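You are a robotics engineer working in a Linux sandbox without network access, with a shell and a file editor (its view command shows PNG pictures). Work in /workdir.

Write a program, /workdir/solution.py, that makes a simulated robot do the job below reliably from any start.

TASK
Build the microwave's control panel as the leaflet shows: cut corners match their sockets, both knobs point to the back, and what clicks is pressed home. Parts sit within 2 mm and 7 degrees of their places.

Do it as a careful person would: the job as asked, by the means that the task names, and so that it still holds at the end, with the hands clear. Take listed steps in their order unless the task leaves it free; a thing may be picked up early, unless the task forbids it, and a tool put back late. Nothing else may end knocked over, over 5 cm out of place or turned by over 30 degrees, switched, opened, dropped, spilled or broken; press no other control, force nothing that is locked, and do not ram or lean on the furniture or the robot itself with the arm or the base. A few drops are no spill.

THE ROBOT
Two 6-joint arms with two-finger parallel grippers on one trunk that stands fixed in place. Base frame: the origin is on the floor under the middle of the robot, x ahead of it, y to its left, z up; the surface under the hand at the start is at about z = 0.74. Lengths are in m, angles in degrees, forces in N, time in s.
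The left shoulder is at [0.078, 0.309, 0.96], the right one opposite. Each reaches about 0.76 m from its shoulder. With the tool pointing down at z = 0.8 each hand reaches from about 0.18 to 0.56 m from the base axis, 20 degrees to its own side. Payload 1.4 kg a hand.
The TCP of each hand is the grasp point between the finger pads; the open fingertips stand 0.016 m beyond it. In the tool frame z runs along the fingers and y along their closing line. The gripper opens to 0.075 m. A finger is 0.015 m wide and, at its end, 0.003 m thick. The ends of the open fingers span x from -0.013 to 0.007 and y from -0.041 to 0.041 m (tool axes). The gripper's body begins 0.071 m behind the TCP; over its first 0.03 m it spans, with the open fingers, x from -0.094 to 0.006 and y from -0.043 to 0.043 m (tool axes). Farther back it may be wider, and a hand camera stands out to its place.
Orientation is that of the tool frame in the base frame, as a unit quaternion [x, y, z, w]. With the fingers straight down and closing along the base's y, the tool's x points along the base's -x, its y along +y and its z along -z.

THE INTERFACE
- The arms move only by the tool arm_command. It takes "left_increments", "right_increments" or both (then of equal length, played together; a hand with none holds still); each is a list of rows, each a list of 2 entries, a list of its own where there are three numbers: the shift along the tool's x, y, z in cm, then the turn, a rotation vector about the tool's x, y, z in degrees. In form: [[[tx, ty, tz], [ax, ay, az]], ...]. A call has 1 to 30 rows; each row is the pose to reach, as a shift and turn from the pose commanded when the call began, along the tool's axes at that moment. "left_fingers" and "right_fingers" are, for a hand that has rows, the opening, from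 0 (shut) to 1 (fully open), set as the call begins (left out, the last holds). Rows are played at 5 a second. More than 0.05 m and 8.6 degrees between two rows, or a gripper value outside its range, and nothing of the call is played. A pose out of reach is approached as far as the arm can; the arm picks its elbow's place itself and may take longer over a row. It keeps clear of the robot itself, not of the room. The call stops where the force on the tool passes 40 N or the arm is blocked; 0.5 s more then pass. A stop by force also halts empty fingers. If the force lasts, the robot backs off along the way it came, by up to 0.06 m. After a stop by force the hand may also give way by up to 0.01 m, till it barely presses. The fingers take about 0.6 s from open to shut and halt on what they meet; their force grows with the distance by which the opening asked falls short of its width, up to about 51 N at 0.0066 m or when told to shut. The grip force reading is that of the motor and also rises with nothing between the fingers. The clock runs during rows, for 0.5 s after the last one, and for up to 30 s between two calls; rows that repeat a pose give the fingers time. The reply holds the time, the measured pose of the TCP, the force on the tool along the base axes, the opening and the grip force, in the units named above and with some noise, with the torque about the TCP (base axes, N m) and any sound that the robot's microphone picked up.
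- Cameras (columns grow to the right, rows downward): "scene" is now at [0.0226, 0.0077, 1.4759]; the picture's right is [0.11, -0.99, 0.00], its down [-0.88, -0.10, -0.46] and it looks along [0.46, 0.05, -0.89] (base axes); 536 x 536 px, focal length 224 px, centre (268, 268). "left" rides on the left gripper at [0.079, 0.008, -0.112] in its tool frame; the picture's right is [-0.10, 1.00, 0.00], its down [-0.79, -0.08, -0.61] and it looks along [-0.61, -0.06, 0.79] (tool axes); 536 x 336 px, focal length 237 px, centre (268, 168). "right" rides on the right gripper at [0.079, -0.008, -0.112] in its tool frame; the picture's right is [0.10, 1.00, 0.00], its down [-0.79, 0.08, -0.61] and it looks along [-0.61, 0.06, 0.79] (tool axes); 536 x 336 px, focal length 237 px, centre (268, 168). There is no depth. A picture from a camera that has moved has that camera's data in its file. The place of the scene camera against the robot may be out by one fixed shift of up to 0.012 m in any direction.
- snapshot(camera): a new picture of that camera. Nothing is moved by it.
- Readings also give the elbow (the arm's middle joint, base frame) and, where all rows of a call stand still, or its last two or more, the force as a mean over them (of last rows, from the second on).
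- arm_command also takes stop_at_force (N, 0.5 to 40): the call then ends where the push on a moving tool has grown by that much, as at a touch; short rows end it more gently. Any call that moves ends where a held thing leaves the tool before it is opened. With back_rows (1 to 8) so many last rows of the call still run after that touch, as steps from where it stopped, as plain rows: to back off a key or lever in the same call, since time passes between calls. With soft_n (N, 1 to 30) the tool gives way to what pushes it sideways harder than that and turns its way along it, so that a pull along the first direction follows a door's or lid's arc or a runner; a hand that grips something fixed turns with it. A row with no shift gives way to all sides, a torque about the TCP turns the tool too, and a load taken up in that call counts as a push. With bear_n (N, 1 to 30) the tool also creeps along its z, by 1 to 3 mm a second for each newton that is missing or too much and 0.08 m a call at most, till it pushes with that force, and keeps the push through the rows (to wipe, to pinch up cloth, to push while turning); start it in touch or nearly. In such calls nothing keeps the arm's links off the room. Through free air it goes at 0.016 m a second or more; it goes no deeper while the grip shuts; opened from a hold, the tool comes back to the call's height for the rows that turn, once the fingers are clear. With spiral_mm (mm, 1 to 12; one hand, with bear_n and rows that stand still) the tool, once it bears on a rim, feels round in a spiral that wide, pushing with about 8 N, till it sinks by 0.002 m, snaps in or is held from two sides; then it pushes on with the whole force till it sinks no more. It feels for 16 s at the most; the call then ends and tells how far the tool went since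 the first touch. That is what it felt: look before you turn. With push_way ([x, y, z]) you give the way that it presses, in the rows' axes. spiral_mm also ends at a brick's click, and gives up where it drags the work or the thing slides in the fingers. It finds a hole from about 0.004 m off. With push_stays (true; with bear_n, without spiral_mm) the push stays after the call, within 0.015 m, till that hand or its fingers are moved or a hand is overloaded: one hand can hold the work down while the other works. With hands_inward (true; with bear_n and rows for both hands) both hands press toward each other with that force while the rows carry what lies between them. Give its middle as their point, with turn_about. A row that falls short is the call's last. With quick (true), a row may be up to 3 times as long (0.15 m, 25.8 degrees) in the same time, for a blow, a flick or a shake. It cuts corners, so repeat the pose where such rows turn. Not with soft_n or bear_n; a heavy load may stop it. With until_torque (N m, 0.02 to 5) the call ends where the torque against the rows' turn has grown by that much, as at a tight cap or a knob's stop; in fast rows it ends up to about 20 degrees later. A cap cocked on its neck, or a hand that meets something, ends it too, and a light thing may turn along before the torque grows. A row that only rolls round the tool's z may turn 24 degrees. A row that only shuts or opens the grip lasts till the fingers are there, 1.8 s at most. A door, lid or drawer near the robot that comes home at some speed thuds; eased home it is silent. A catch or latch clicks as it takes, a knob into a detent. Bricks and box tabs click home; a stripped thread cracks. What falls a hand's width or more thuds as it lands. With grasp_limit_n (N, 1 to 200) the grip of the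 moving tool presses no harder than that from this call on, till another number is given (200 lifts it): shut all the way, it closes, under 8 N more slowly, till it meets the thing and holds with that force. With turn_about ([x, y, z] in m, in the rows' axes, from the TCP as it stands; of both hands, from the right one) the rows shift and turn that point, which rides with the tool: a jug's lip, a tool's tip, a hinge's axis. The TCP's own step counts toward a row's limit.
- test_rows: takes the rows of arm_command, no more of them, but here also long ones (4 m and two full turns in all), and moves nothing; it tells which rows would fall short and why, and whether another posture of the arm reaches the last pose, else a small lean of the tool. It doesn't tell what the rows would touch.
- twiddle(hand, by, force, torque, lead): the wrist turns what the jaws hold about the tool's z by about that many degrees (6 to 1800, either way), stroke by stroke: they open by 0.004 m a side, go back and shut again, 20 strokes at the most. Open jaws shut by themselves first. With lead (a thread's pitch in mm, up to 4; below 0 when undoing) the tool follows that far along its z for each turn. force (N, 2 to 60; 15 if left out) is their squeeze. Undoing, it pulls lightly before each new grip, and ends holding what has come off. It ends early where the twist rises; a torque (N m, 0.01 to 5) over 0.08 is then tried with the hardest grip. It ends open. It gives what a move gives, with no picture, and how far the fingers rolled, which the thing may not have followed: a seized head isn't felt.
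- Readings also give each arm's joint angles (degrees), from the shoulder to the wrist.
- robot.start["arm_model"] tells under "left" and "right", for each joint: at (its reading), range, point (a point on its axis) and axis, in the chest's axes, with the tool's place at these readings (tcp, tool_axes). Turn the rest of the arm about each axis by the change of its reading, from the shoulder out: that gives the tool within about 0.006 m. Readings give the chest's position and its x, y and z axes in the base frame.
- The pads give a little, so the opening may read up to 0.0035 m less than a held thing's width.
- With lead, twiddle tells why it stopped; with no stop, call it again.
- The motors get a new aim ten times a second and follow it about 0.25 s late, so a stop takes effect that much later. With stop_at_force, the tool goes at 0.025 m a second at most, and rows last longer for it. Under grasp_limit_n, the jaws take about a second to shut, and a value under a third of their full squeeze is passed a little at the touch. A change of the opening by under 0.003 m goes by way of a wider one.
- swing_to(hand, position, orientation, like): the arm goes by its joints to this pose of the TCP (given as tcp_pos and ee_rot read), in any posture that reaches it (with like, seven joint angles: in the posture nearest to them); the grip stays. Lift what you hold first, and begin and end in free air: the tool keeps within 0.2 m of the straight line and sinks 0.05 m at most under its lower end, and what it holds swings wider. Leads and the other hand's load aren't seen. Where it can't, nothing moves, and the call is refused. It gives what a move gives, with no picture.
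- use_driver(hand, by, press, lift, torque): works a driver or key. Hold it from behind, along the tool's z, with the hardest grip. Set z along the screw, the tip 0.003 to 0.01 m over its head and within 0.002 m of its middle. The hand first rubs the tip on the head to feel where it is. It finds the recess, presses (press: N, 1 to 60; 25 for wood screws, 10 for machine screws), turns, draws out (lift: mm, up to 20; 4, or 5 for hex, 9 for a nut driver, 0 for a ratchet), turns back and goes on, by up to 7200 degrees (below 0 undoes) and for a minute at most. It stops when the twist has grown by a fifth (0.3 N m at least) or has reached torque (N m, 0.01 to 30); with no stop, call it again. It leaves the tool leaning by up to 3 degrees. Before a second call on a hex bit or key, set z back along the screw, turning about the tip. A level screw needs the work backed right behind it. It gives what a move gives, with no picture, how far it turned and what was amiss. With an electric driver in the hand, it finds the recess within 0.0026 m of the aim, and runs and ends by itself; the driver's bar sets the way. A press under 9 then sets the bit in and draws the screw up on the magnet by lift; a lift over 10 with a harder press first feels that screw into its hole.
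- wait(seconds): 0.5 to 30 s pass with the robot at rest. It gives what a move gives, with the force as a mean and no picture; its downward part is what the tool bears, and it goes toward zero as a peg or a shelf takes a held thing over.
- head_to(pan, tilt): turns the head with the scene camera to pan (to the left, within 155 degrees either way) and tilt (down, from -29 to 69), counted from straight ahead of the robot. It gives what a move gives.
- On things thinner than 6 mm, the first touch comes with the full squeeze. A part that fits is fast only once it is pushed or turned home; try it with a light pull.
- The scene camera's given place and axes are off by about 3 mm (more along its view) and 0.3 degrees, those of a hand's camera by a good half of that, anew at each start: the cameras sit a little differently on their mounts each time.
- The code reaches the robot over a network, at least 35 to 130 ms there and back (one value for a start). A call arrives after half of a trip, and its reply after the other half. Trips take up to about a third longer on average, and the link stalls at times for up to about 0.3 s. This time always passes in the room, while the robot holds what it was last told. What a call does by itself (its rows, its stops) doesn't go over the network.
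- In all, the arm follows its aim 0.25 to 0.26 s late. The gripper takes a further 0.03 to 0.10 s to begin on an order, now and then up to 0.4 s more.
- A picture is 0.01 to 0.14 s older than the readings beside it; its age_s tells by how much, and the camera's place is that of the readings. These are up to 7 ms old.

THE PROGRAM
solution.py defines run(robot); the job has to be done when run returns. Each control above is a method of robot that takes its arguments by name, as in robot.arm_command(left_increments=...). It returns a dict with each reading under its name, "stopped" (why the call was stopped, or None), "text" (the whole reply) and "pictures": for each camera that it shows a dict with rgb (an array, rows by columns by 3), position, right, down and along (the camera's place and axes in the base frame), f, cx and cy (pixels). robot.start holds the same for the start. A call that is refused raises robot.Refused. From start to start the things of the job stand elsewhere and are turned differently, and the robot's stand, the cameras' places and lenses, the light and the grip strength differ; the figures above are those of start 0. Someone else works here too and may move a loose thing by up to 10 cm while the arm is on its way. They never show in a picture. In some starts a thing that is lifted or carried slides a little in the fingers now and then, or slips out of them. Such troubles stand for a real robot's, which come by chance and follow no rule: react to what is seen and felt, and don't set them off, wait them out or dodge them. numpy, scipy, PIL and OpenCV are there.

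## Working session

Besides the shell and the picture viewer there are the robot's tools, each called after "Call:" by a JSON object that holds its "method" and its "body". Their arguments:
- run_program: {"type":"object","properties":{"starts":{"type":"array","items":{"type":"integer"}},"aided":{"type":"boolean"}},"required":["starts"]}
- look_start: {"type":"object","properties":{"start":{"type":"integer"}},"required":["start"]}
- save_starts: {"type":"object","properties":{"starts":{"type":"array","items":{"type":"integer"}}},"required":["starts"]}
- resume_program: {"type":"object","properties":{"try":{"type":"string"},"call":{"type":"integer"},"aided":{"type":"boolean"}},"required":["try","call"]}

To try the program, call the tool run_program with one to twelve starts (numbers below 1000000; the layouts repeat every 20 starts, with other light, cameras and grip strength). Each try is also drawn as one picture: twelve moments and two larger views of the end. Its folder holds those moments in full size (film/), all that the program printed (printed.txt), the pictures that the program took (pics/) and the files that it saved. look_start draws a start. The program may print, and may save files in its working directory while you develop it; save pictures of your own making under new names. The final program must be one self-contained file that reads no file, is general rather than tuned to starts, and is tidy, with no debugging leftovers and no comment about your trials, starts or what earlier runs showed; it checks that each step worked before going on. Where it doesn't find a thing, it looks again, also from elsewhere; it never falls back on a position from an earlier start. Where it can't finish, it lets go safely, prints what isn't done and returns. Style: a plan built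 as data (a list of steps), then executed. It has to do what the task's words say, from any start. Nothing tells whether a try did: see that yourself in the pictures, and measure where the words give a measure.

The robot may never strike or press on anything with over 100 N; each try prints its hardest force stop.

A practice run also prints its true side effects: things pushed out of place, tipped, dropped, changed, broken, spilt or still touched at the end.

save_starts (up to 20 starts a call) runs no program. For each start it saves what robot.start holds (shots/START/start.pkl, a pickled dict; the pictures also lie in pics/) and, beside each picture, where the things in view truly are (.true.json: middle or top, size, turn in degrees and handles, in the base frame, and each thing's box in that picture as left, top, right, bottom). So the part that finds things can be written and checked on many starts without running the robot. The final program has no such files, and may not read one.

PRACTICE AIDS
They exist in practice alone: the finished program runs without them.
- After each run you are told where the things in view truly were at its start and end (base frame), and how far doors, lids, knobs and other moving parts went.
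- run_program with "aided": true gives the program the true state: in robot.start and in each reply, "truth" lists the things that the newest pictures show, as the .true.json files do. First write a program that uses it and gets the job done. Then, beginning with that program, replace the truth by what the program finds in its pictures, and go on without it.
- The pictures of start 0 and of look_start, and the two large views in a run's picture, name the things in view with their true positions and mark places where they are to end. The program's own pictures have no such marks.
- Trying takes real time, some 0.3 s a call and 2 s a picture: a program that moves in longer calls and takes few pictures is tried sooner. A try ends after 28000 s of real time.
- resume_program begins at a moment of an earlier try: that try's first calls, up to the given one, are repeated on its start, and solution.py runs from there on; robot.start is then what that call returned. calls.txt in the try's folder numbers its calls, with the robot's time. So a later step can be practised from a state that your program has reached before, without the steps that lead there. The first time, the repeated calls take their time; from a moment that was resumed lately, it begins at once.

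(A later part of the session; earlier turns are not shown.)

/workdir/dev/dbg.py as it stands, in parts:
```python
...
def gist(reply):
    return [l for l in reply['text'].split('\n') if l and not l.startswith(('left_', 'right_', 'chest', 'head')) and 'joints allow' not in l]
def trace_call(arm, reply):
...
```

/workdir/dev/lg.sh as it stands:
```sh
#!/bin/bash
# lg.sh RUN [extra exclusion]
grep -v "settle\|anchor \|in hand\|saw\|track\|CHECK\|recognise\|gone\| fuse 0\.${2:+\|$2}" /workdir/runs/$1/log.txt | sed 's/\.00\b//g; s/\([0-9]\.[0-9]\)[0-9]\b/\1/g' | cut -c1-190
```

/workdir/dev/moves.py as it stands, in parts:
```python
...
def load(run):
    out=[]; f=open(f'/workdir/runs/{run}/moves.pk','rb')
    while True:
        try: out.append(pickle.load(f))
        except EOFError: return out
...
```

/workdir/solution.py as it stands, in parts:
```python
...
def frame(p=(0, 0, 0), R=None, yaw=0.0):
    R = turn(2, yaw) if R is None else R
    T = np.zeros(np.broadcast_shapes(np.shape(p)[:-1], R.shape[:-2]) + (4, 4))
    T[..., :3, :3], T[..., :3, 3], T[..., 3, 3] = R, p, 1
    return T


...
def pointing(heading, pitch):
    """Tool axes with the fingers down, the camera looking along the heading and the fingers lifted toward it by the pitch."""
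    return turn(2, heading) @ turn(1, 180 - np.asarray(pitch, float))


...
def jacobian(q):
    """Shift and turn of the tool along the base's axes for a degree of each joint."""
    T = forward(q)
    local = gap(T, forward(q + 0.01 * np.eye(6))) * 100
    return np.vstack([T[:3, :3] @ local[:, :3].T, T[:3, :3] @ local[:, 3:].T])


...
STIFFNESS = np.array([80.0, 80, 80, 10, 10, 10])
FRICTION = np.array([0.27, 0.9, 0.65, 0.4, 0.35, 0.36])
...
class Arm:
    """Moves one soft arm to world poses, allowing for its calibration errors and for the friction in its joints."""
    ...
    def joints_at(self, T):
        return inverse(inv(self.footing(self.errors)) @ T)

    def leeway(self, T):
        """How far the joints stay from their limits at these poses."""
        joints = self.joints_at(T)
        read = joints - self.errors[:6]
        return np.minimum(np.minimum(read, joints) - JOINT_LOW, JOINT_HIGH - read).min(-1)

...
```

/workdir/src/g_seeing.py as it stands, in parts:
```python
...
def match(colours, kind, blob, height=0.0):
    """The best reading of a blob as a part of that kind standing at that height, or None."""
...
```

Call:
{"method": "run_program", "body": {"starts": [1,2,3,5], "aided": true}}

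```text
start 1: the program ran to its end; ended at 1163 s after 905 calls; force stops 1, the hardest at 40 N; side effects: none; picture: runs/024_start1/film.png
truly, at the start (base frame, m): power selector middle [0.739, 0.31, 0.758], turned -87.0 degrees; clockwork timer middle [0.361, 0.357, 0.758], turned -127.0 degrees; stop keycap middle [0.637, -0.177, 0.751], turned 109.0 degrees; start keycap middle [0.636, -0.116, 0.751], turned 101.0 degrees; door plunger middle [0.468, -0.323, 0.756], turned -58.0 degrees; display module middle [0.609, 0.07, 0.749], turned 29.0 degrees; relay middle [0.634, 0.254, 0.748], turned -80.0 degrees; buzzer middle [0.476, 0.297, 0.747], turned -93.0 degrees; line fuse middle [0.437, 0.363, 0.755], turned -99.0 degrees; microswitch middle [0.434, 0.234, 0.748], turned 2.0 degrees; microswitch middle [0.324, -0.117, 0.748], turned 61.0 degrees; fascia middle [0.303, 0.139, 0.748], turned -96.0 degrees; display bezel middle [0.371, -0.334, 0.746], turned -47.0 degrees; small knob middle [0.419, -0.084, 0.749], turned 23.0 degrees; large knob middle [0.548, -0.3, 0.749], turned 56.0 degrees; grooved block middle [0.437, 0.363, 0.747], turned -99.0 degrees
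truly, at the end (base frame, m): power selector middle [0.505, 0.124, 0.774], turned -90.0 degrees; clockwork timer middle [0.505, 0.066, 0.774], turned -90.0 degrees; stop keycap middle [0.505, 0.006, 0.777], turned 89.0 degrees; start keycap middle [0.505, -0.018, 0.777], turned 90.0 degrees; door plunger middle [0.505, -0.046, 0.772], turned 91.0 degrees; display module middle [0.505, 0.194, 0.765], turned -89.0 degrees; fascia middle [0.505, 0.08, 0.772], turned -90.0 degrees; display bezel middle [0.371, -0.334, 0.746], turned -47.0 degrees; small knob middle [0.419, -0.084, 0.749], turned 23.0 degrees; large knob middle [0.548, -0.3, 0.749], turned 56.0 degrees; grooved block middle [0.438, 0.363, 0.747], turned -99.0 degrees
CRASH Trouble('the fascia could not be fitted')
11 done; cpu 84 real 1185

start 2: the program ran to its end; ended at 1070 s after 750 calls; force stops 0; side effects: cp selector knob is still touched; picture: runs/024_start2/film.png
truly, at the start (base frame, m): power selector middle [0.297, 0.167, 0.758], turned 12.0 degrees; clockwork timer middle [0.411, 0.229, 0.758], turned 58.0 degrees; stop keycap middle [0.377, -0.269, 0.751], turned -53.0 degrees; start keycap middle [0.415, 0.025, 0.751], turned 166.0 degrees; door plunger middle [0.37, -0.063, 0.756], turned 32.0 degrees; display module middle [0.402, 0.104, 0.749], turned -37.0 degrees; relay middle [0.558, 0.412, 0.748], turned 81.0 degrees; buzzer middle [0.507, 0.426, 0.747], turned 16.0 degrees; line fuse middle [0.323, 0.266, 0.755], turned -89.0 degrees; microswitch middle [0.399, 0.172, 0.748], turned -67.0 degrees; microswitch middle [0.367, -0.188, 0.748], turned 90.0 degrees; fascia middle [0.621, 0.063, 0.748], turned 109.0 degrees; display bezel middle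 [0.334, -0.374, 0.746], turned -95.0 degrees; small knob middle [0.571, -0.238, 0.749], turned 119.0 degrees; large knob middle [0.421, -0.147, 0.749], turned -10.0 degrees; grooved block middle [0.323, 0.266, 0.747], turned -89.0 degrees
truly, at the end (base frame, m): power selector middle [0.505, 0.074, 0.773], turned -90.0 degrees; clockwork timer middle [0.505, 0.016, 0.774], turned -90.0 degrees; door plunger middle [0.505, -0.096, 0.772], turned 90.0 degrees; fascia middle [0.504, 0.03, 0.778], turned -90.0 degrees; display bezel middle [0.504, 0.144, 0.784], turned -90.0 degrees; small knob middle [0.51, 0.074, 0.8], turned -94.0 degrees; large knob middle [0.421, -0.147, 0.749], turned -10.0 degrees; grooved block middle [0.323, 0.266, 0.747], turned -89.0 degrees; leaflet middle [0.825, -0.07, 0.873], turned -89.0 degrees
CRASH Refused('row 1 steps farther than a row can; nothing moved')
13 done; cpu 66 real 1123

start 3: the program ran to its end; ended at 877 s after 653 calls; force stops 1, the hardest at 40 N; side effects: none; picture: runs/024_start3/film.png
truly, at the start (base frame, m): power selector middle [0.325, 0.011, 0.758], turned -114.0 degrees; clockwork timer middle [0.407, 0.306, 0.758], turned -129.0 degrees; stop keycap middle [0.633, -0.349, 0.751], turned 137.0 degrees; start keycap middle [0.368, -0.239, 0.751], turned -176.0 degrees; door plunger middle [0.391, -0.536, 0.756], turned -100.0 degrees; display module middle [0.424, -0.003, 0.749], turned -70.0 degrees; relay middle [0.587, 0.196, 0.748], turned 83.0 degrees; buzzer middle [0.678, 0.064, 0.747], turned 174.0 degrees; line fuse middle [0.474, 0.155, 0.755], turned -82.0 degrees; microswitch middle [0.574, -0.373, 0.748], turned -161.0 degrees; microswitch middle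 [0.516, -0.482, 0.748], turned -34.0 degrees; fascia middle [0.607, -0.038, 0.748], turned -87.0 degrees; display bezel middle [0.451, -0.499, 0.746], turned -91.0 degrees; small knob middle [0.585, -0.438, 0.749], turned 148.0 degrees; large knob middle [0.57, -0.313, 0.749], turned -56.0 degrees; grooved block middle [0.474, 0.155, 0.747], turned -82.0 degrees
truly, at the end (base frame, m): power selector middle [0.325, 0.011, 0.758], turned -114.0 degrees; clockwork timer middle [0.505, -0.084, 0.774], turned -90.0 degrees; stop keycap middle [0.633, -0.349, 0.751], turned 137.0 degrees; start keycap middle [0.368, -0.239, 0.751], turned -176.0 degrees; display module middle [0.505, 0.044, 0.765], turned -90.0 degrees; relay middle [0.505, 0.004, 0.765], turned -90.0 degrees; buzzer middle [0.505, -0.12, 0.763], turned 104.0 degrees; line fuse middle [0.503, -0.052, 0.766], turned -83.0 degrees; microswitch middle [0.574, -0.373, 0.748], turned -161.0 degrees; microswitch middle [0.516, -0.482, 0.748], turned -34.0 degrees; fascia middle [0.607, -0.038, 0.748], turned -87.0 degrees; small knob middle [0.585, -0.438, 0.749], turned 148.0 degrees; large knob middle [0.57, -0.313, 0.749], turned -56.0 degrees; grooved block middle [0.474, 0.155, 0.747], turned -82.0 degrees
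CRASH Trouble('the timer could not be fitted')
4 done; cpu 85 real 888

start 5: the program ran to its end; ended at 263 s after 194 calls; force stops 0; side effects: none; picture: runs/024_start5/film.png
truly, at the start (base frame, m): power selector middle [0.48, 0.428, 0.758], turned -166.0 degrees; clockwork timer middle [0.592, 0.364, 0.758], turned 51.0 degrees; stop keycap middle [0.699, -0.183, 0.751], turned -22.0 degrees; start keycap middle [0.42, -0.146, 0.751], turned 23.0 degrees; door plunger middle [0.546, -0.408, 0.756], turned 108.0 degrees; display module middle [0.463, 0.137, 0.749], turned -173.0 degrees; relay middle [0.28, 0.28, 0.748], turned -125.0 degrees; buzzer middle [0.482, 0.226, 0.747], turned 80.0 degrees; line fuse middle [0.523, 0.317, 0.755], turned -114.0 degrees; microswitch middle [0.381, 0.217, 0.748], turned 62.0 degrees; microswitch middle [0.414, -0.091, 0.748], turned 59.0 degrees; fascia middle [0.67, 0.12, 0.748], turned 101.0 degrees; display bezel middle [0.444, 0.012, 0.746], turned 150.0 degrees; small knob middle [0.474, -0.152, 0.749], turned 52.0 degrees; large knob middle [0.571, -0.275, 0.749], turned 84.0 degrees; grooved block middle [0.523, 0.317, 0.747], turned -114.0 degrees
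truly, at the end (base frame, m): power selector middle [0.48, 0.428, 0.758], turned -166.0 degrees; start keycap middle [0.42, -0.146, 0.751], turned 23.0 degrees; door plunger middle [0.546, -0.408, 0.756], turned 108.0 degrees; display module middle [0.463, 0.137, 0.749], turned -173.0 degrees; relay middle [0.28, 0.28, 0.748], turned -125.0 degrees; buzzer middle [0.555, -0.02, 0.763], turned -4.0 degrees; line fuse middle [0.554, 0.085, 0.759], turned 90.0 degrees; fascia middle [0.67, 0.12, 0.748], turned 101.0 degrees; display bezel middle [0.444, 0.012, 0.746], turned 150.0 degrees; small knob middle [0.474, -0.152, 0.749], turned 52.0 degrees; large knob middle [0.571, -0.275, 0.749], turned 84.0 degrees; leaflet middle [0.875, 0.121, 0.873], turned -98.0 degrees
CRASH Refused('row 1 steps farther than a row can; nothing moved')
1 done; cpu 26 real 271
```

```bash
cd /workdir && cat > dev/sm.py <<'E'
"""sm.py RUN.. : one line per pick"""
import sys,re
for run in sys.argv[1:]:
    print('==',run); out=''
    for l in open(f'/workdir/runs/{run}/log.txt'):
        m=re.match(r'c(\d+) v(\d+) +(\S+) ?(.*)',l)
        if not m: continue
        c,v,k,r=m.groups(); n=[float(x) for x in re.findall(r'-?\d+\.?\d*',r)]
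        if k=='PICK':
            if out: print(out)
            out=f"c{c} v{v} {r.split(' [')[0][:10]} {'L' if ' left ' in r else 'R'}{n[3]:.1f}"
        elif k=='PUT': out+=' PUT'
        elif k=='SEAT': out+=f' SEAT(v{v} p{n[1]:.0f} h{n[2]:.0f})'
        elif k=='way': out+=' w'
        elif k=='gauge': out+=f' g{n[0]:.1f}'
        elif k=='TEXT': out+=' <'+r.strip('[]').replace('heard: ','')[:34]+'>'
        elif k=='TROUBLE': out+=f' !c{c}v{v} {r[4:50]}!'
        elif k=='POKE': out+=' POKE'
        elif k=='NOTE': out+=' '+r[:60]
        elif k=='AFTER': out+=' A('+' '.join(f'{x:.1f}' for x in n[:7])+')'
        elif k=='CRASH': out+=' CRASH'
    print(out)
E
python3 dev/sm.py 024_start1 024_start2 024_start3 024_start5 | cut -c1-330
```

```text
== 024_start1
c107 v30 fuse L0.0 SEAT(v35 p16 h-87) w w A(0.6 0.9 2.7 -0.6 -0.1 -0.6 0.7) POKE A(0.6 1.6 2.0 0.8 0.2 -1.8 0.8)
c151 v46 buzzer L0.0 SEAT(v51 p18 h-90) w w <snap> A(0.3 0.4 0.5 0.7 2.8 -0.2 0.8)
c185 v59 relay L0.2 SEAT(v64 p31 h-1) w <snap> A(0.2 -0.2 0.2 0.9 -0.3 -0.3 0.8)
c214 v68 display mo L1.0 SEAT(v73 p42 h-88) w g0.9 w g0.5 w <snap> A(0.8 -0.5 -0.1 0.2 0.3 -0.2 0.8)
c254 v82 timer L1.0 SEAT(v87 p16 h-1) w A(0.0 0.3 0.2 -0.1 0.0 0.3 0.8) POKE A(-0.1 0.4 0.0 0.2 0.3 -0.5 0.8)
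c292 v95 selector L2.1 PUT
c321 v102 selector L0.0 SEAT(v107 p16 h-90) w A(0.2 0.5 -0.2 1.0 0.7 -0.0 0.8) POKE A(0.0 0.5 0.2 0.8 0.3 -0.6 0.8)
c363 v115 microswitc L0.0 SEAT(v120 p24 h-90) w g-2.7 w <snap> A(-0.2 0.0 0.1 -0.3 0.5 -1.6 0.7)
c395 v126 microswitc R0.0 SEAT(v131 p16 h-0) w g-0.5 w <snap> A(-0.2 -0.2 0.6 -1.1 0.5 0.1 0.8)
c437 v138 door plung R0.0 SEAT(v143 p15 h89) w A(-1.0 0.1 0.8 -0.1 2.8 0.6 0.8) POKE A(-0.3 -0.0 -0.2 -0.3 1.3 1.2 0.8)
c482 v153 start keyc R0.2 SEAT(v158 p30 h0) w A(-0.0 -0.1 -0.1 0.2 -0.8 -0.3 0.8) POKE A(0.1 -0.0 0.5 -0.3 -0.2 0.5 0.8)
c527 v168 stop keyca R1.2 SEAT(v173 p30 h-1) w g-0.3 w A(0.3 0.1 0.4 -6.5 -1.1 0.4 0.8) POKE A(0.5 0.2 0.5 -0.3 -0.9 0.8 0.8)
c576 v184 fascia L0.0 SEAT(v189 p16 h-1) w A(1.1 0.5 4.6 0.8 -1.8 -0.1 0.8) POKE <snap stops so far: 1, the hardest > !c618v196 left arm was stopped: stopped in row 11 (left ! <stops so far: 1, the hardest at 40> <stops so far: 1, the hardest at 40> <stops so far: 1, the hardest at 40> <stops so far: 1, the hardest at 40> <stops
== 024_start2
c110 v31 fuse L0.0 SEAT(v36 p16 h-96) w A(-0.5 0.6 1.7 -1.1 0.2 -0.4 0.7) POKE <snap> A(-0.5 0.5 0.6 0.3 -0.0 0.1 0.8)
c149 v44 buzzer L0.0 SEAT(v49 p25 h-60) w g-4.4 w g-0.7 w <snap> A(-0.0 -0.5 0.6 1.5 1.1 -0.2 0.8)
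c187 v57 relay L0.0 SEAT(v62 p16 h-90) w A(-0.1 -0.0 -0.2 1.1 2.1 -1.2 0.8) POKE <snap> A(0.4 -0.3 0.5 -0.8 -0.5 -0.5 0.8)
c228 v70 display mo L0.0 SEAT(v75 p16 h-89) w <snap> A(0.6 -0.5 -0.3 1.5 0.1 -0.4 0.8)
c256 v80 timer L0.0 SEAT(v85 p22 h-90) w A(0.7 0.0 -0.7 1.2 0.5 0.6 0.8) POKE A(0.7 -0.3 -0.5 0.9 0.2 0.6 0.8)
c294 v93 selector L0.0 <left hand out of reach, approached> !c300v95 left arm was stopped: out of reach!
c304 v95 selector L0.2 SEAT(v100 p8 h-90) w A(0.1 0.1 0.1 0.9 1.8 0.2 0.8) POKE A(0.1 0.1 -0.2 0.8 1.7 0.2 0.8)
c348 v108 microswitc L0.2 SEAT(v113 p30 h-1) w <snap> A(0.7 -0.5 0.9 -0.1 -2.1 0.5 0.8)
c373 v117 microswitc R0.0 !c376v118 microswitch is not where it was!
c381 v119 microswitc R0.0 SEAT(v124 p18 h90) w g-1.9 w <snap> A(0.4 0.5 1.0 1.6 -0.9 0.7 0.8)
c414 v130 door plung R0.0 SEAT(v135 p16 h89) w A(0.3 0.0 -1.0 -0.7 3.1 -0.1 0.8) POKE A(0.5 0.2 -0.1 -0.1 -1.2 0.1 0.8)
c452 v143 start keyc R0.0 SEAT(v149 p17 h89) w w g0.0 w A(-0.1 0.2 -0.7 -4.8 -1.3 -1.0 0.6) POKE A(-0.1 -0.2 -1.7 -4.2 -1.7 -2.0 0.6)
c519 v165 stop keyca R0.0 SEAT(v170 p16 h89) w A(-0.6 0.0 1.4 1.0 1.7 -0.2 0.8) POKE A(0.6 -0.4 -1.2 -0.6 1.5 1.1 0.8)
c563 v178 fascia L1.0 PUT
c583 v184 fascia L0.0 SEAT(v189 p16 h-91) w A(0.4 0.7 5.0 0.0 -0.7 -0.0 0.8) POKE A(0.4 -0.1 -1.6 0.3 0.1 0.6 0.5)
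c623 v197 bezel R1.0 PUT
c647 v203 bezel L0.0 SEAT(v210 p23 h-92) w g-2.2 w <snap> A(-0.2 -0.5 1.1 -1.9 1.3 0.1 0.8)
c690 v216 small knob R1.0 PUT
c709 v222 small knob R0.2 SEAT(v227 p31 h57) w g-12.9 w g-0.5 CRASH
== 024_start3
c107 v30 fuse L0.5 SEAT(v35 p37 h-92) w w A(-0.3 0.1 0.0 -0.3 -0.2 -0.2 0.7) POKE <snap> A(-0.1 0.4 1.1 1.8 -0.0 1.1 0.7)
c157 v46 buzzer L1.4 PUT
c178 v52 buzzer R0.0 SEAT(v57 p24 h-60) w g-2.8 w <snap> A(0.4 0.2 0.2 0.9 1.5 0.1 0.7)
c215 v63 relay L1.0 PUT
c235 v69 relay L0.0 SEAT(v75 p25 h-1) w <snap> A(-0.3 0.5 0.7 2.8 0.6 -0.1 0.8)
c263 v79 display mo L0.0 SEAT(v84 p16 h-90) w g-1.8 w <snap> A(0.4 -0.6 -0.3 1.0 0.5 -0.3 0.8)
c304 v92 timer L1.0 PUT
c327 v98 timer R0.0 SEAT(v103 p22 h91) w A(-1.0 0.6 -0.4 1.5 0.8 -0.3 0.8) POKE <stops so far: 1, the hardest at 40> !c364v110 right arm was stopped: stopped in row 9 (right! <stops so far: 1, the hardest at 40> <stops so far: 1, the hardest at 40> <stops so far: 1, the hardest at 40> <stops so far: 1, the hardest at 40> <stops 
== 024_start5
c107 v30 fuse L0.4 SEAT(v35 p30 h-85) w w w w w A(-0.3 0.5 0.5 -0.5 -0.4 -0.4 0.6) POKE A(0.1 0.5 1.5 1.8 0.0 -1.0 0.7)
c170 v52 buzzer L0.2 SEAT(v57 p31 h-29) w <snap> <left hand out of reach, approached> !c190v60 left arm was stopped: out of reach! PUT CRASH
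```

```bash
cd /workdir && sed -i "s/'joints allow' not in l/'joints allow' not in l and 'stops so far' not in l/" dev/dbg.py; for s in 1 2 3 5; do echo "== $s"; dev/lg.sh 024_start$s "inspect\|stops so far\| way" | sed -n '/SEAT/,/PICK/p' | sed '/PICK/q' | sed 's/e fuse //; s/MISS True//' | cut -c1-130; done
```

```text
== 1
c119 v35 SEAT -90.6 pitch 16.1 heading -87.1 leeway 35.8 tip -0.7
c123 v36    [-0.4 -0.3 24.8 0.5 0.2 0.2] [[[505 100 790] [786 794] 93 3]]
c126 v37    [0.7 -0.3 -1.4 -0.1 -0.0 0.0] [[[505 98 775] [771 779] 92 2]]
c128 v38    [1.1 0.6 6.2 0.1 -0.1 -0] [[[506 98 772] [768 775] 92 2]]
c130 v39    [-0.1 -2.0 -2.9 -0.2 0.2 -0.0] [[[503 100 774] [770 777] 92 1]]
c133 v40    [-1.1 -0.6 -0.2 -0.1 -0.3 0.2] [[[505 100 776] [773 780] 92 2]]
c135 v41    [-0.5 1.5 5.5 0.1 0.0 0.5] [[[507 100 771] [767 775] 92 2]]
c137 v42    [-0.4 1.5 5.5 0.4 0.0 0.5] [[[507 100 771] [767 775] 92 2]]
c139 v43    [-0.4 1.6 5.6 0.3 0 0.5] [[[507 100 771] [767 775] 92 2]]
c142 v44   AFTER [0.6 0.9 2.7 -0.5 -0.1 -0.5] 0.7 [[[507 99 770] [766 774] 96 5]]
c143 v44 POKE [503.4 88.7 27.5] left pitch 16 heading -90
c148 v45   poked [-4.8 -2.8 9.2 0.6 -0.8 0.7]
c150 v46   AFTER [0.5 1.6 2.0 0.7 0.1 -1.8] 0.7 [[[507 98 767] [761 772] 99 64]]
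c151 v46 PICK buzzer [477.2 290.5] 0.0 left cost 0.0 width 16 opening 36 pitch 16 heading 0.0
== 2
c122 v36 SEAT 89.3 pitch 15.9 heading -96.1 leeway 27.1 tip 1.0
c125 v37    [0.4 0.9 26.7 -0.2 -0.6 0.1] [[[504 49 791] [787 795] -93 3]]
c127 v38    [-1.2 0.3 0.1 0.1 -0.1 -0.2] [[[505 48 776] [772 780] -94 3]]
c129 v39    [0.0 0.4 4.9 0.4 0.3 0.1] [[[504 49 770] [766 774] -94 3]]
c131 v40    [0.2 0.5 4.6 0.1 -0.2 -0.1] [[[504 49 770] [766 774] -94 3]]
c133 v41    [0.4 0.5 4.8 0.2 -0.1 -0.2] [[[504 49 770] [766 774] -94 3]]
c136 v42   AFTER [-0.4 0.5 1.6 -1.0 0.1 -0.4] 0.7 [[[504 49 770] [766 774] -94 3]]
c137 v42 POKE [503.5 43.5 27.5] left pitch 16 heading -90
c146 v43 TEXT [heard: snap]
c146 v43   poked [3.3 -1.2 0.0 0.3 1.0 -0.5]
c148 v44   AFTER [-0.5 0.5 0.6 0.3 -0.0 0.1] 0.8 [[[504 48 765] [760 769] -90 65]]
c149 v44 PICK buzzer [511.2 424.5] -0.0 left cost 0.0 width 16 opening 36 pitch 23 heading -60.0
== 3
c120 v35 SEAT 88.9 pitch 37.3 heading -92.3 leeway 21.6 tip 0.7
c123 v36    [0.0 -3.4 29.6 -0.9 -0.1 0.8] [[[509 -51 794] [790 797] -90 0]]
c126 v37    [-0.2 0.8 -1.1 0.6 -0.2 0.0] [[[504 -52 774] [771 778] -91 1]]
c128 v38    [5.6 1.9 6.4 0.8 0.4 -0] [[[503 -50 771] [767 775] -91 2]]
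c132 v39    [-2.5 -0.0 -2.7 0.3 0.1 0.3] [[[505 -54 773] [769 776] -91 1]]
c137 v40    [-0.5 -0.4 0.3 -0.5 0.0 -0.4] [[[506 -52 776] [773 779] -91 1]]
c139 v41    [-0.8 2.1 4.5 0.5 0.7 -0.5] [[[503 -52 769] [765 773] -91 2]]
c141 v42    [-0.7 1.9 4.5 0.3 0.5 -0.1] [[[503 -52 769] [765 773] -91 2]]
c143 v43    [-0.0 1.6 1.5 -0.2 0.7 -0.6] [[[503 -52 769] [765 772] -91 2]]
c146 v44   AFTER [-0.2 0.0 0.0 -0.3 -0.2 -0.2] 0.7 [[[503 -52 769] [765 772] -90 2]]
c147 v44 POKE [511.7 -58.1 27.5] left pitch 37 heading -90
c154 v45 TEXT [heard: snap]
c154 v45   poked [2.8 -3.9 0.9 0.9 -0.2 -0.5]
c156 v46   AFTER [-0.1 0.3 1.0 1.8 -0.0 1.1] 0.7 [[[503 -52 766] [760 771] -83 63]]
c157 v46 PICK buzzer [688.7 53.4] -1.2 left cost 1.4 width 16 opening 36 pitch 48 heading -31.2
== 5
c119 v35 SEAT -88.8 pitch 29.8 heading -85.0 leeway 20.3 tip -0.5
c123 v36    [-0.8 1.5 24.1 0.2 0.6 0.6] [[[557 51 789] [786 793] 93 1]]
c125 v37    [-0.3 -0.1 0.3 0.3 0.2 0.4] [[[555 50 777] [773 780] 93 1]]
c127 v38    [-2.6 -1.2 6.1 0.1 -0.0 0.1] [[[554 53 771] [768 775] 92 0]]
c130 v39    [0.1 0.1 -0.5 0.1 0.0 -0.0] [[[555 50 776] [773 779] 92 1]]
c132 v40    [-1.9 -0.0 6.4 0.0 0 0.4] [[[555 52 772] [768 775] 92 1]]
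c139 v41    [1.5 -1.2 -6.2 -0.3 0.1 0.2] [[[554 47 770] [767 774] 91 1]]
c141 v42    [0.6 -0.6 1.3 -0.1 0.1 -0.2] [[[554 48 778] [774 781] 91 1]]
c143 v43    [-3.0 -0.4 6.1 0.3 0.2 0.1] [[[555 53 771] [768 774] 91 0]]
c146 v44    [-0.6 0.2 1.7 0.0 0.0 0.2] [[[555 52 778] [775 781] 91 1]]
c148 v45    [-2.4 -1.0 6.5 0.4 -0.0 0.3] [[[554 52 772] [768 775] 91 1]]
c151 v46    [1.2 -0.3 0.8 -0.2 -0.1 0.1] [[[555 49 777] [774 781] 91 1]]
c153 v47    [-3.3 0.2 5.8 -0.0 0.0 0.3] [[[555 53 771] [768 775] 91 1]]
c155 v48    [-3.1 0.2 5.9 -0.0 -0.1 0.6] [[[556 53 771] [768 775] 91 1]]
c157 v49    [-2.9 0.3 5.8 0.0 -0.3 0.6] [[[556 53 771] [768 775] 91 1]]
c160 v50   AFTER [-0.3 0.5 0.4 -0.4 -0.4 -0.4] 0.6 [[[556 53 771] [768 775] 91 0]]
c161 v50 POKE [557.6 57.9 27.5] left pitch 23 heading -60
c167 v51   poked [5.9 -2.1 6.8 0.5 0.6 0.1]
c169 v52   AFTER [0.0 0.5 1.5 1.7 0.0 -0.9] 0.7 []
c170 v52 PICK buzzer [478.1 237.9] 0.6 left cost 0.1 width 16 opening 36 pitch 30 heading 60.6
```

```bash
cd /workdir && cat > /tmp/c.py <<'E'
import sys
sys.path[:0]=['/workdir','/workdir/dev']
from solution import *
class R: start=pickle.load(open('/workdir/shots/0/start.pkl','rb'))
arm=Arm(R,'left',[])
for by in (100,0,-60):
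  for h in (-90,0):
    for p in (-6,8,16,23,30,43):
        T=frame([505,by,30],pointing(h,p))@frame([0,0,-14])
        if arm.leeway(T)<0: continue
        q=arm.joints_at(T); J=jacobian(q); r=T[:3,:3]@[0,0,14]
        Jp=J[:3]+np.radians(np.cross(J[3:].T,r).T); Jp=np.degrees(Jp)
        C=Jp@np.diag(1/STIFFNESS/1000)@Jp.T
        fr=np.radians(FRICTION)*STIFFNESS*1000
        print(by,h,p,'C z col',C[:,2],'Cxx,Cyy,Cxy',np.array([C[0,0],C[1,1],C[0,1]]),'z lever',Jp[2].round(0))
E
python3 /tmp/c.py
```

```text
100 -90 -6 C z col [1.32 0.32 3.69] Cxx,Cyy,Cxy [ 7.17  6.69 -0.83] z lever [  -0. -465. -215.   36.  -54.   -0.]
100 -90 8 C z col [ 1.92 -0.6   3.48] Cxx,Cyy,Cxy [ 8.14  6.85 -0.91] z lever [  -0. -467. -240.    4.  -17.    0.]
100 -90 16 C z col [ 2.21 -1.09  3.53] Cxx,Cyy,Cxy [ 8.49  6.69 -0.77] z lever [   0. -468. -250.  -11.    7.    0.]
100 -90 23 C z col [ 2.41 -1.46  3.67] Cxx,Cyy,Cxy [ 8.63  6.42 -0.57] z lever [  -0. -467. -256.  -22.   28.    0.]
100 -90 30 C z col [ 2.53 -1.76  3.87] Cxx,Cyy,Cxy [ 8.61  6.07 -0.31] z lever [   0. -465. -259.  -30.   49.    0.]
100 -90 43 C z col [ 2.54 -2.07  4.35] Cxx,Cyy,Cxy [8.14 5.26 0.24] z lever [  -0. -460. -257.  -38.   86.    0.]
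100 0 8 C z col [ 1.66 -0.86  3.45] Cxx,Cyy,Cxy [ 8.09  6.73 -0.74] z lever [  -0. -468. -237.    8.    7.    0.]
100 0 16 C z col [ 2.66 -1.16  3.64] Cxx,Cyy,Cxy [ 8.18  6.88 -0.91] z lever [   0. -468. -259.  -25.   -3.    0.]
100 0 23 C z col [ 3.46 -1.42  3.98] Cxx,Cyy,Cxy [ 7.98  6.99 -1.01] z lever [   0. -467. -276.  -53.  -12.    0.]
100 0 30 C z col [ 4.13 -1.68  4.46] Cxx,Cyy,Cxy [ 7.58  7.09 -1.04] z lever [   0. -467. -289.  -80.  -21.    0.]
100 0 43 C z col [ 4.89 -2.07  5.56] Cxx,Cyy,Cxy [ 6.38  7.2  -0.96] z lever [  -0. -466. -303. -126.  -35.    0.]
0 -90 16 C z col [ 2.07 -1.5   4.25] Cxx,Cyy,Cxy [ 8.01  7.26 -0.49] z lever [   0. -516. -267.  -16.    6.    0.]
0 -90 23 C z col [ 2.4  -1.99  4.46] Cxx,Cyy,Cxy [ 8.26  7.   -0.43] z lever [   0. -516. -279.  -31.   25.    0.]
0 -90 30 C z col [ 2.64 -2.37  4.73] Cxx,Cyy,Cxy [ 8.36  6.61 -0.26] z lever [   0. -514. -286.  -45.   44.    0.]
0 -90 43 C z col [ 2.86 -2.73  5.34] Cxx,Cyy,Cxy [8.18 5.63 0.21] z lever [  -0. -510. -293.  -66.   76.    0.]
0 0 16 C z col [ 2.37 -1.53  4.32] Cxx,Cyy,Cxy [ 7.71  7.54 -0.6 ] z lever [  -0. -516. -273.  -23.   -4.    0.]
0 0 23 C z col [ 3.11 -1.88  4.64] Cxx,Cyy,Cxy [ 7.53  7.73 -0.7 ] z lever [   0. -516. -290.  -48.  -17.    0.]
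0 0 30 C z col [ 3.71 -2.19  5.07] Cxx,Cyy,Cxy [ 7.13  7.87 -0.7 ] z lever [  -0. -515. -303.  -72.  -29.    0.]
0 0 43 C z col [ 4.36 -2.61  6.04] Cxx,Cyy,Cxy [ 5.97  7.97 -0.52] z lever [  -0. -513. -318. -112.  -48.    0.]
-60 -90 30 C z col [ 2.57 -2.66  5.38] Cxx,Cyy,Cxy [8.23 6.88 0.  ] z lever [  -0. -550. -303.  -53.   41.    0.]
-60 -90 43 C z col [ 2.93 -3.13  6.1 ] Cxx,Cyy,Cxy [8.21 5.89 0.36] z lever [   0. -547. -315.  -79.   70.    0.]
-60 0 23 C z col [ 2.8  -1.98  5.15] Cxx,Cyy,Cxy [ 7.34  7.97 -0.22] z lever [  -0. -552. -297.  -45.  -19.    0.]
-60 0 30 C z col [ 3.42 -2.35  5.58] Cxx,Cyy,Cxy [ 7.01  8.16 -0.26] z lever [   0. -551. -313.  -67.  -32.    0.]
-60 0 43 C z col [ 4.05 -2.8   6.49] Cxx,Cyy,Cxy [ 5.94  8.26 -0.04] z lever [   0. -548. -329. -104.  -54.    0.]
```

```bash
cd /workdir && grep -B7 -A2 "out of reach, appr" runs/024_start2/log.txt | cut -c1-250; grep -B5 -A22 "out of reach, appr" runs/024_start5/log.txt | cut -c1-250; python3 - <<'E'
import pickle,numpy as np
np.set_printoptions(precision=1,suppress=True,linewidth=200)
for run,c in (('024_start2',(298,300)),('024_start5',(188,190))):
    f=open(f'/workdir/runs/{run}/moves.pk','rb')
    try:
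        while 1:
            m=pickle.load(f)
            if c[0]-3<=m['call']<=c[1]+3: print(run,m['call'],m['q'],m['aims'][-1],len(m['aims']))
    except EOFError: pass
E
```

```text
c297 v93 anchor left 19 0 0.76 1111 [-1.13 -0.91 -0.29 0.24 -0.10 0.02]
c297 v94   recognise selector [-0.65 -3.09 -0.68 0.08 -0.08 -0.30] 0.82 [0.45 0.73 0.46]
c297 v94   inspect [297.20 164.78 -0.72] 10.75 0.82 [[lector [297.00 167.00 758.00] [740.00 775.00] 12.00 0]]
c297 v94   settle [-1.04 3.37 30.47]
c298 v94   settle [-1.24 1.61 -1.80]
c299 v95   track [0.29 0.07 -0.63 0.27 -0.30 -0.03] 0.81 z -1.66 tool [-2.60 2.11 -12.61 0.25 0.65 -0.11]
c299 v95   settle [-1.50 1.48 12.82]
c300 v95 TEXT [left hand out of reach, approached as far as the arm can: row 3 (row 3: the arm would meet the robot's body; short by 0.004 m and 0.0 degrees)]
c300 v95 TROUBLE the left arm was stopped: out of reach
c303 v95   test left hand would fall short: row 6 (row 6: the arm would meet the robot's body; short by 0.004 m and 0.0 degrees; no clear posture reaches the last pose from here; it does with the tool turned by [-12.0, 9.0, -3.0] degrees about the ba
c187 v59   MISS True [0.09 -0.84 0.05 -0.07 0.36 0.09] [[buzzer [552.00 -20.00 776.00] [766.00 785.00] -4.00 11]]
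c188 v59 TEXT [heard: snap]
c189 v59 anchor left 14 0 0.74 1340 [-0.21 -0.75 -0.28 -0.16 -0.03 0.27]
c189 v60   in hand [0.23 0.73 0.22 -1.22 0.65 0.02] 0.64 opening 14.50
c189 v60   MISS True [1.56 2.38 -0.26 -0.87 0.60 -0.19] [[buzzer [555.00 -20.00 763.00] [756.00 770.00] -4.00 1]]
c190 v60 TEXT [left hand out of reach, approached as far as the arm can: row 1 (row 1: the arm can't take that pose from this posture; short by 0.0 m and 4.0 degrees)]
c190 v60 TROUBLE the left arm was stopped: out of reach
c192 v60 PUT [490.00 80.00] 0.00
c193 v60 CRASH Traceback (most recent call last):
  File "solution.py", line 1738, in carry_out
    arm = bring(bench, step, thing)
  File "solution.py", line 1707, in bring
    seat(bench, hold, step, pose)
    ~~~~^^^^^^^^^^^^^^^^^^^^^^^^^
  File "solution.py", line 1598, in seat
    let_go(bench, hold, goal).fitted = True
    ~~~~~~^^^^^^^^^^^^^^^^^^^
  File "solution.py", line 1446, in let_go
    arm.grip(next((opening for opening in openings if terrain.clearance(tool, finger_points(opening)) > 0), openings[-1]))
    ~~~~~~~~^^^^^^^^^^^^^^^^^^^^^^^^^^^^^^^^^^^^^^^^^^^^^^^^^^^^^^^^^^^^^^^^^^^^^^^^^^^^^^^^^^^^^^^^^^^^^^^^^^^^^^^^^^^^^^
  File "solution.py", line 663, in grip
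    self.play([self.aim] * 4, opening, **options)
    ~~~~~~~~~^^^^^^^^^^^^^^^^^^^^^^^^^^^^^^^^^^^^
  File "solution.py", line 594, in play
    raise Trouble(f"the {self.side} arm was stopped: {reply['stopped'] or 'out of reach'}")
<run_path>.Trouble: the left arm was stopped: out of reach

During handling of the above exception, another exception occurred:
024_start2 296 [-29.1   9.3 135.7  23.9  -8.6 -38.9] [-28.9  10.1 135.9  23.4  -9.  -39.3] 22
024_start2 298 [-29.7  15.4 138.2  15.2  -8.5 -39.3] [-30.1  16.  138.4  14.9  -9.  -39.7] 9
024_start2 302 [-30.1  10.3 136.6  22.2  -8.7 -39.5] [-29.8   9.4 135.7  22.6  -8.6 -39.3] 5
024_start5 186 [-29.   64.   51.6  34.8  12.4  -5.3] [-28.6  65.   50.8  35.2  12.9  -5.5] 14
024_start5 191 [-32.6  57.5  66.5  22.8   1.9  -2.8] [-32.5  58.9  56.7  30.7   2.   -2.7] 5
```

```bash
cd /workdir && cat > /tmp/m.py <<'E'
import pickle,numpy as np,sys
np.set_printoptions(precision=1,suppress=True,linewidth=200)
for run in sys.argv[1:]:
    f=open(f'/workdir/runs/{run}/moves.pk','rb'); n=0
    try:
        while 1:
            m=pickle.load(f)
            d=m['aims'][-1]-m['q']
            if np.abs(d).max()>2.2 and n<8: n+=1; print(run,m['call'],m['side'],'q',m['q'],'aim-q',d,'before aim-q',m['before'][1]-m['before'][0],m['before'][0])
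    except EOFError: pass
E
python3 /tmp/m.py 024_start5 024_start2 024_start3 024_start1; sed -n 186,194p runs/024_start5/calls.txt; grep -A25 CRASH runs/024_start2/log.txt | grep -v "\^" | head -20;  dev/lg.sh 024_start2 | tail -32 | head -12
```

```text
024_start5 191 left q [-32.6  57.5  66.5  22.8   1.9  -2.8] aim-q [ 0.1  1.4 -9.7  7.9  0.1  0. ] before aim-q [0. 0. 0. 0. 0. 0.] [-32.5  61.7  59.1  26.5   2.   -2.7]
024_start2 364 left q [-41.9  75.9  26.7  62.1 -20.4 -35.3] aim-q [-0.   0.8 -2.3  1.3 -0.4  0.2] before aim-q [-0.1 -0.   0.1 -1.   0.6  0.5] [-40.8  61.4  53.5  42.2 -17.5 -35.5]
024_start2 492 right q [ 28.6  75.2  22.8  81.   -9.1 -63.3] aim-q [ 0.3 -2.2  2.8 -1.   0.2  0.4] before aim-q [0.2 0.2 0.5 0.6 0.2 0.3] [ 28.6  74.8  23.8  80.4  -9.1 -63.3]
024_start2 493 right q [ 28.6  75.1  22.3  81.2  -9.2 -63.4] aim-q [ 0.2 -2.3  3.5 -1.4  0.3  0.4] before aim-q [ 0.3 -2.2  2.8 -1.   0.2  0.4] [ 28.6  75.2  22.8  81.   -9.1 -63.3]
024_start2 737 right q [ 33.9  59.5  56.   34.2 -25.3 -17.8] aim-q [ 0.3  0.2 -0.3 -2.2 -0.1 -0.2] before aim-q [-0.1  0.6 -1.  -1.5 -0.8 -0.3] [ 33.6  59.2  56.8  33.5 -25.4 -17.6]
024_start3 400 right q [-28.7  24.1  76.3  63.9   0.1  -1.8] aim-q [ 0.2  1.6 -2.9  1.7  0.6  0.1] before aim-q [ 0.3 -0.1 -1.5  1.6  0.4  0.3] [-54.5   4.   95.7  68.8  -0.8  -2.9]
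024_start3 403 right q [ 1.5 29.3 70.8 59.3  0.8 -2.3] aim-q [-0.   1.6 -2.6  1.5 -0.1 -0.1] before aim-q [ 0.2  1.6 -2.9  1.7  0.6  0.1] [-28.7  24.1  76.3  63.9   0.1  -1.8]
024_start3 412 right q [ 51.4  -0.9 100.1  74.8   0.5 -61.7] aim-q [-0.7  0.1 -2.2  1.9 -0.9 -0.9] before aim-q [-0.3 -0.3 -1.5  2.2 -0.6 -0.1] [ 56.6  -0.4 100.1  74.4   0.3  -1.7]
024_start3 451 right q [ 1.1 29.2 69.7 60.4  0.5 -2.2] aim-q [ 0.1  1.5 -2.4  1.2  0.2  0. ] before aim-q [ 0.   1.1 -2.1  1.4  0.5  0.1] [-28.8  24.7  74.5  65.2   0.2  -2.4]
024_start3 454 right q [31.4 14.  85.  69.8  0.2 -2.1] aim-q [-0.1  0.3 -2.1  2.4 -0.3 -0.1] before aim-q [ 0.1  1.5 -2.4  1.2  0.2  0. ] [ 1.1 29.2 69.7 60.4  0.5 -2.2]
024_start3 457 right q [56.4 -0.6 99.7 75.   0.2 -2. ] aim-q [-0.2  0.1 -1.9  2.2 -0.4 -0.2] before aim-q [-0.1  0.3 -2.1  2.4 -0.3 -0.1] [31.4 14.  85.  69.8  0.2 -2.1]
024_start3 490 right q [ 1.1  9.3 84.7 80.   0.3 -2. ] aim-q [ 0.1  1.4 -2.5  2.2  0.3  0.1] before aim-q [ 0.1  0.6 -1.6  1.3  0.3  0.7] [-47.4   0.3  99.4  65.3  -0.7  -2.9]
024_start3 496 right q [-28.9  24.1  74.9  65.1   0.2  -1.9] aim-q [ 0.2  1.6 -2.7  1.5  0.5 -0. ] before aim-q [ 0.1 -0.1 -1.2  1.3  0.4  0.3] [-54.2   4.5  94.   70.4  -0.6  -2.9]
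186 253.6 s arm_command
187 253.7 s snapshot
188 259.2 s arm_command
189 259.2 s snapshot
190 261.4 s arm_command
191 262.9 s arm_command
192 263.1 s test_rows
193 263.1 s test_rows
c749 v234 CRASH Traceback (most recent call last):
  File "solution.py", line 1814, in run
    carry_out(bench, step)
  File "solution.py", line 1738, in carry_out
    arm = bring(bench, step, thing)
  File "solution.py", line 1707, in bring
    seat(bench, hold, step, pose)
  File "solution.py", line 1590, in seat
    rise(arm, 10)
  File "solution.py", line 1347, in rise
    arm.glide(T, learn=False)
  File "solution.py", line 652, in glide
    self.follow(path, opening, pace, learn)
  File "solution.py", line 622, in follow
    self.play(aims, opening)
  File "solution.py", line 587, in play
    reply = self.robot.arm_command(**{f'{self.side}_increments': as_rows(gap(forward(self.aim), forward(rows)))}, **options)
c749 v234   MISS True [-2.4 5.7 9.2 0.9 0.5 -0.0] [[lector [505 74 773] [756 791] -90 0] [l knob [510 74 800] [790 809] -94 3]]
c749 v234   gauge -0.5
c749 v234 CRASH Traceback (most recent call last):
  File "solution.py", line 1814, in run
    carry_out(bench, step)
    ~~~~~~~~~^^^^^^^^^^^^^
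  File "solution.py", line 1738, in carry_out
    arm = bring(bench, step, thing)
  File "solution.py", line 1707, in bring
    seat(bench, hold, step, pose)
    ~~~~^^^^^^^^^^^^^^^^^^^^^^^^^
  File "solution.py", line 1590, in seat
```

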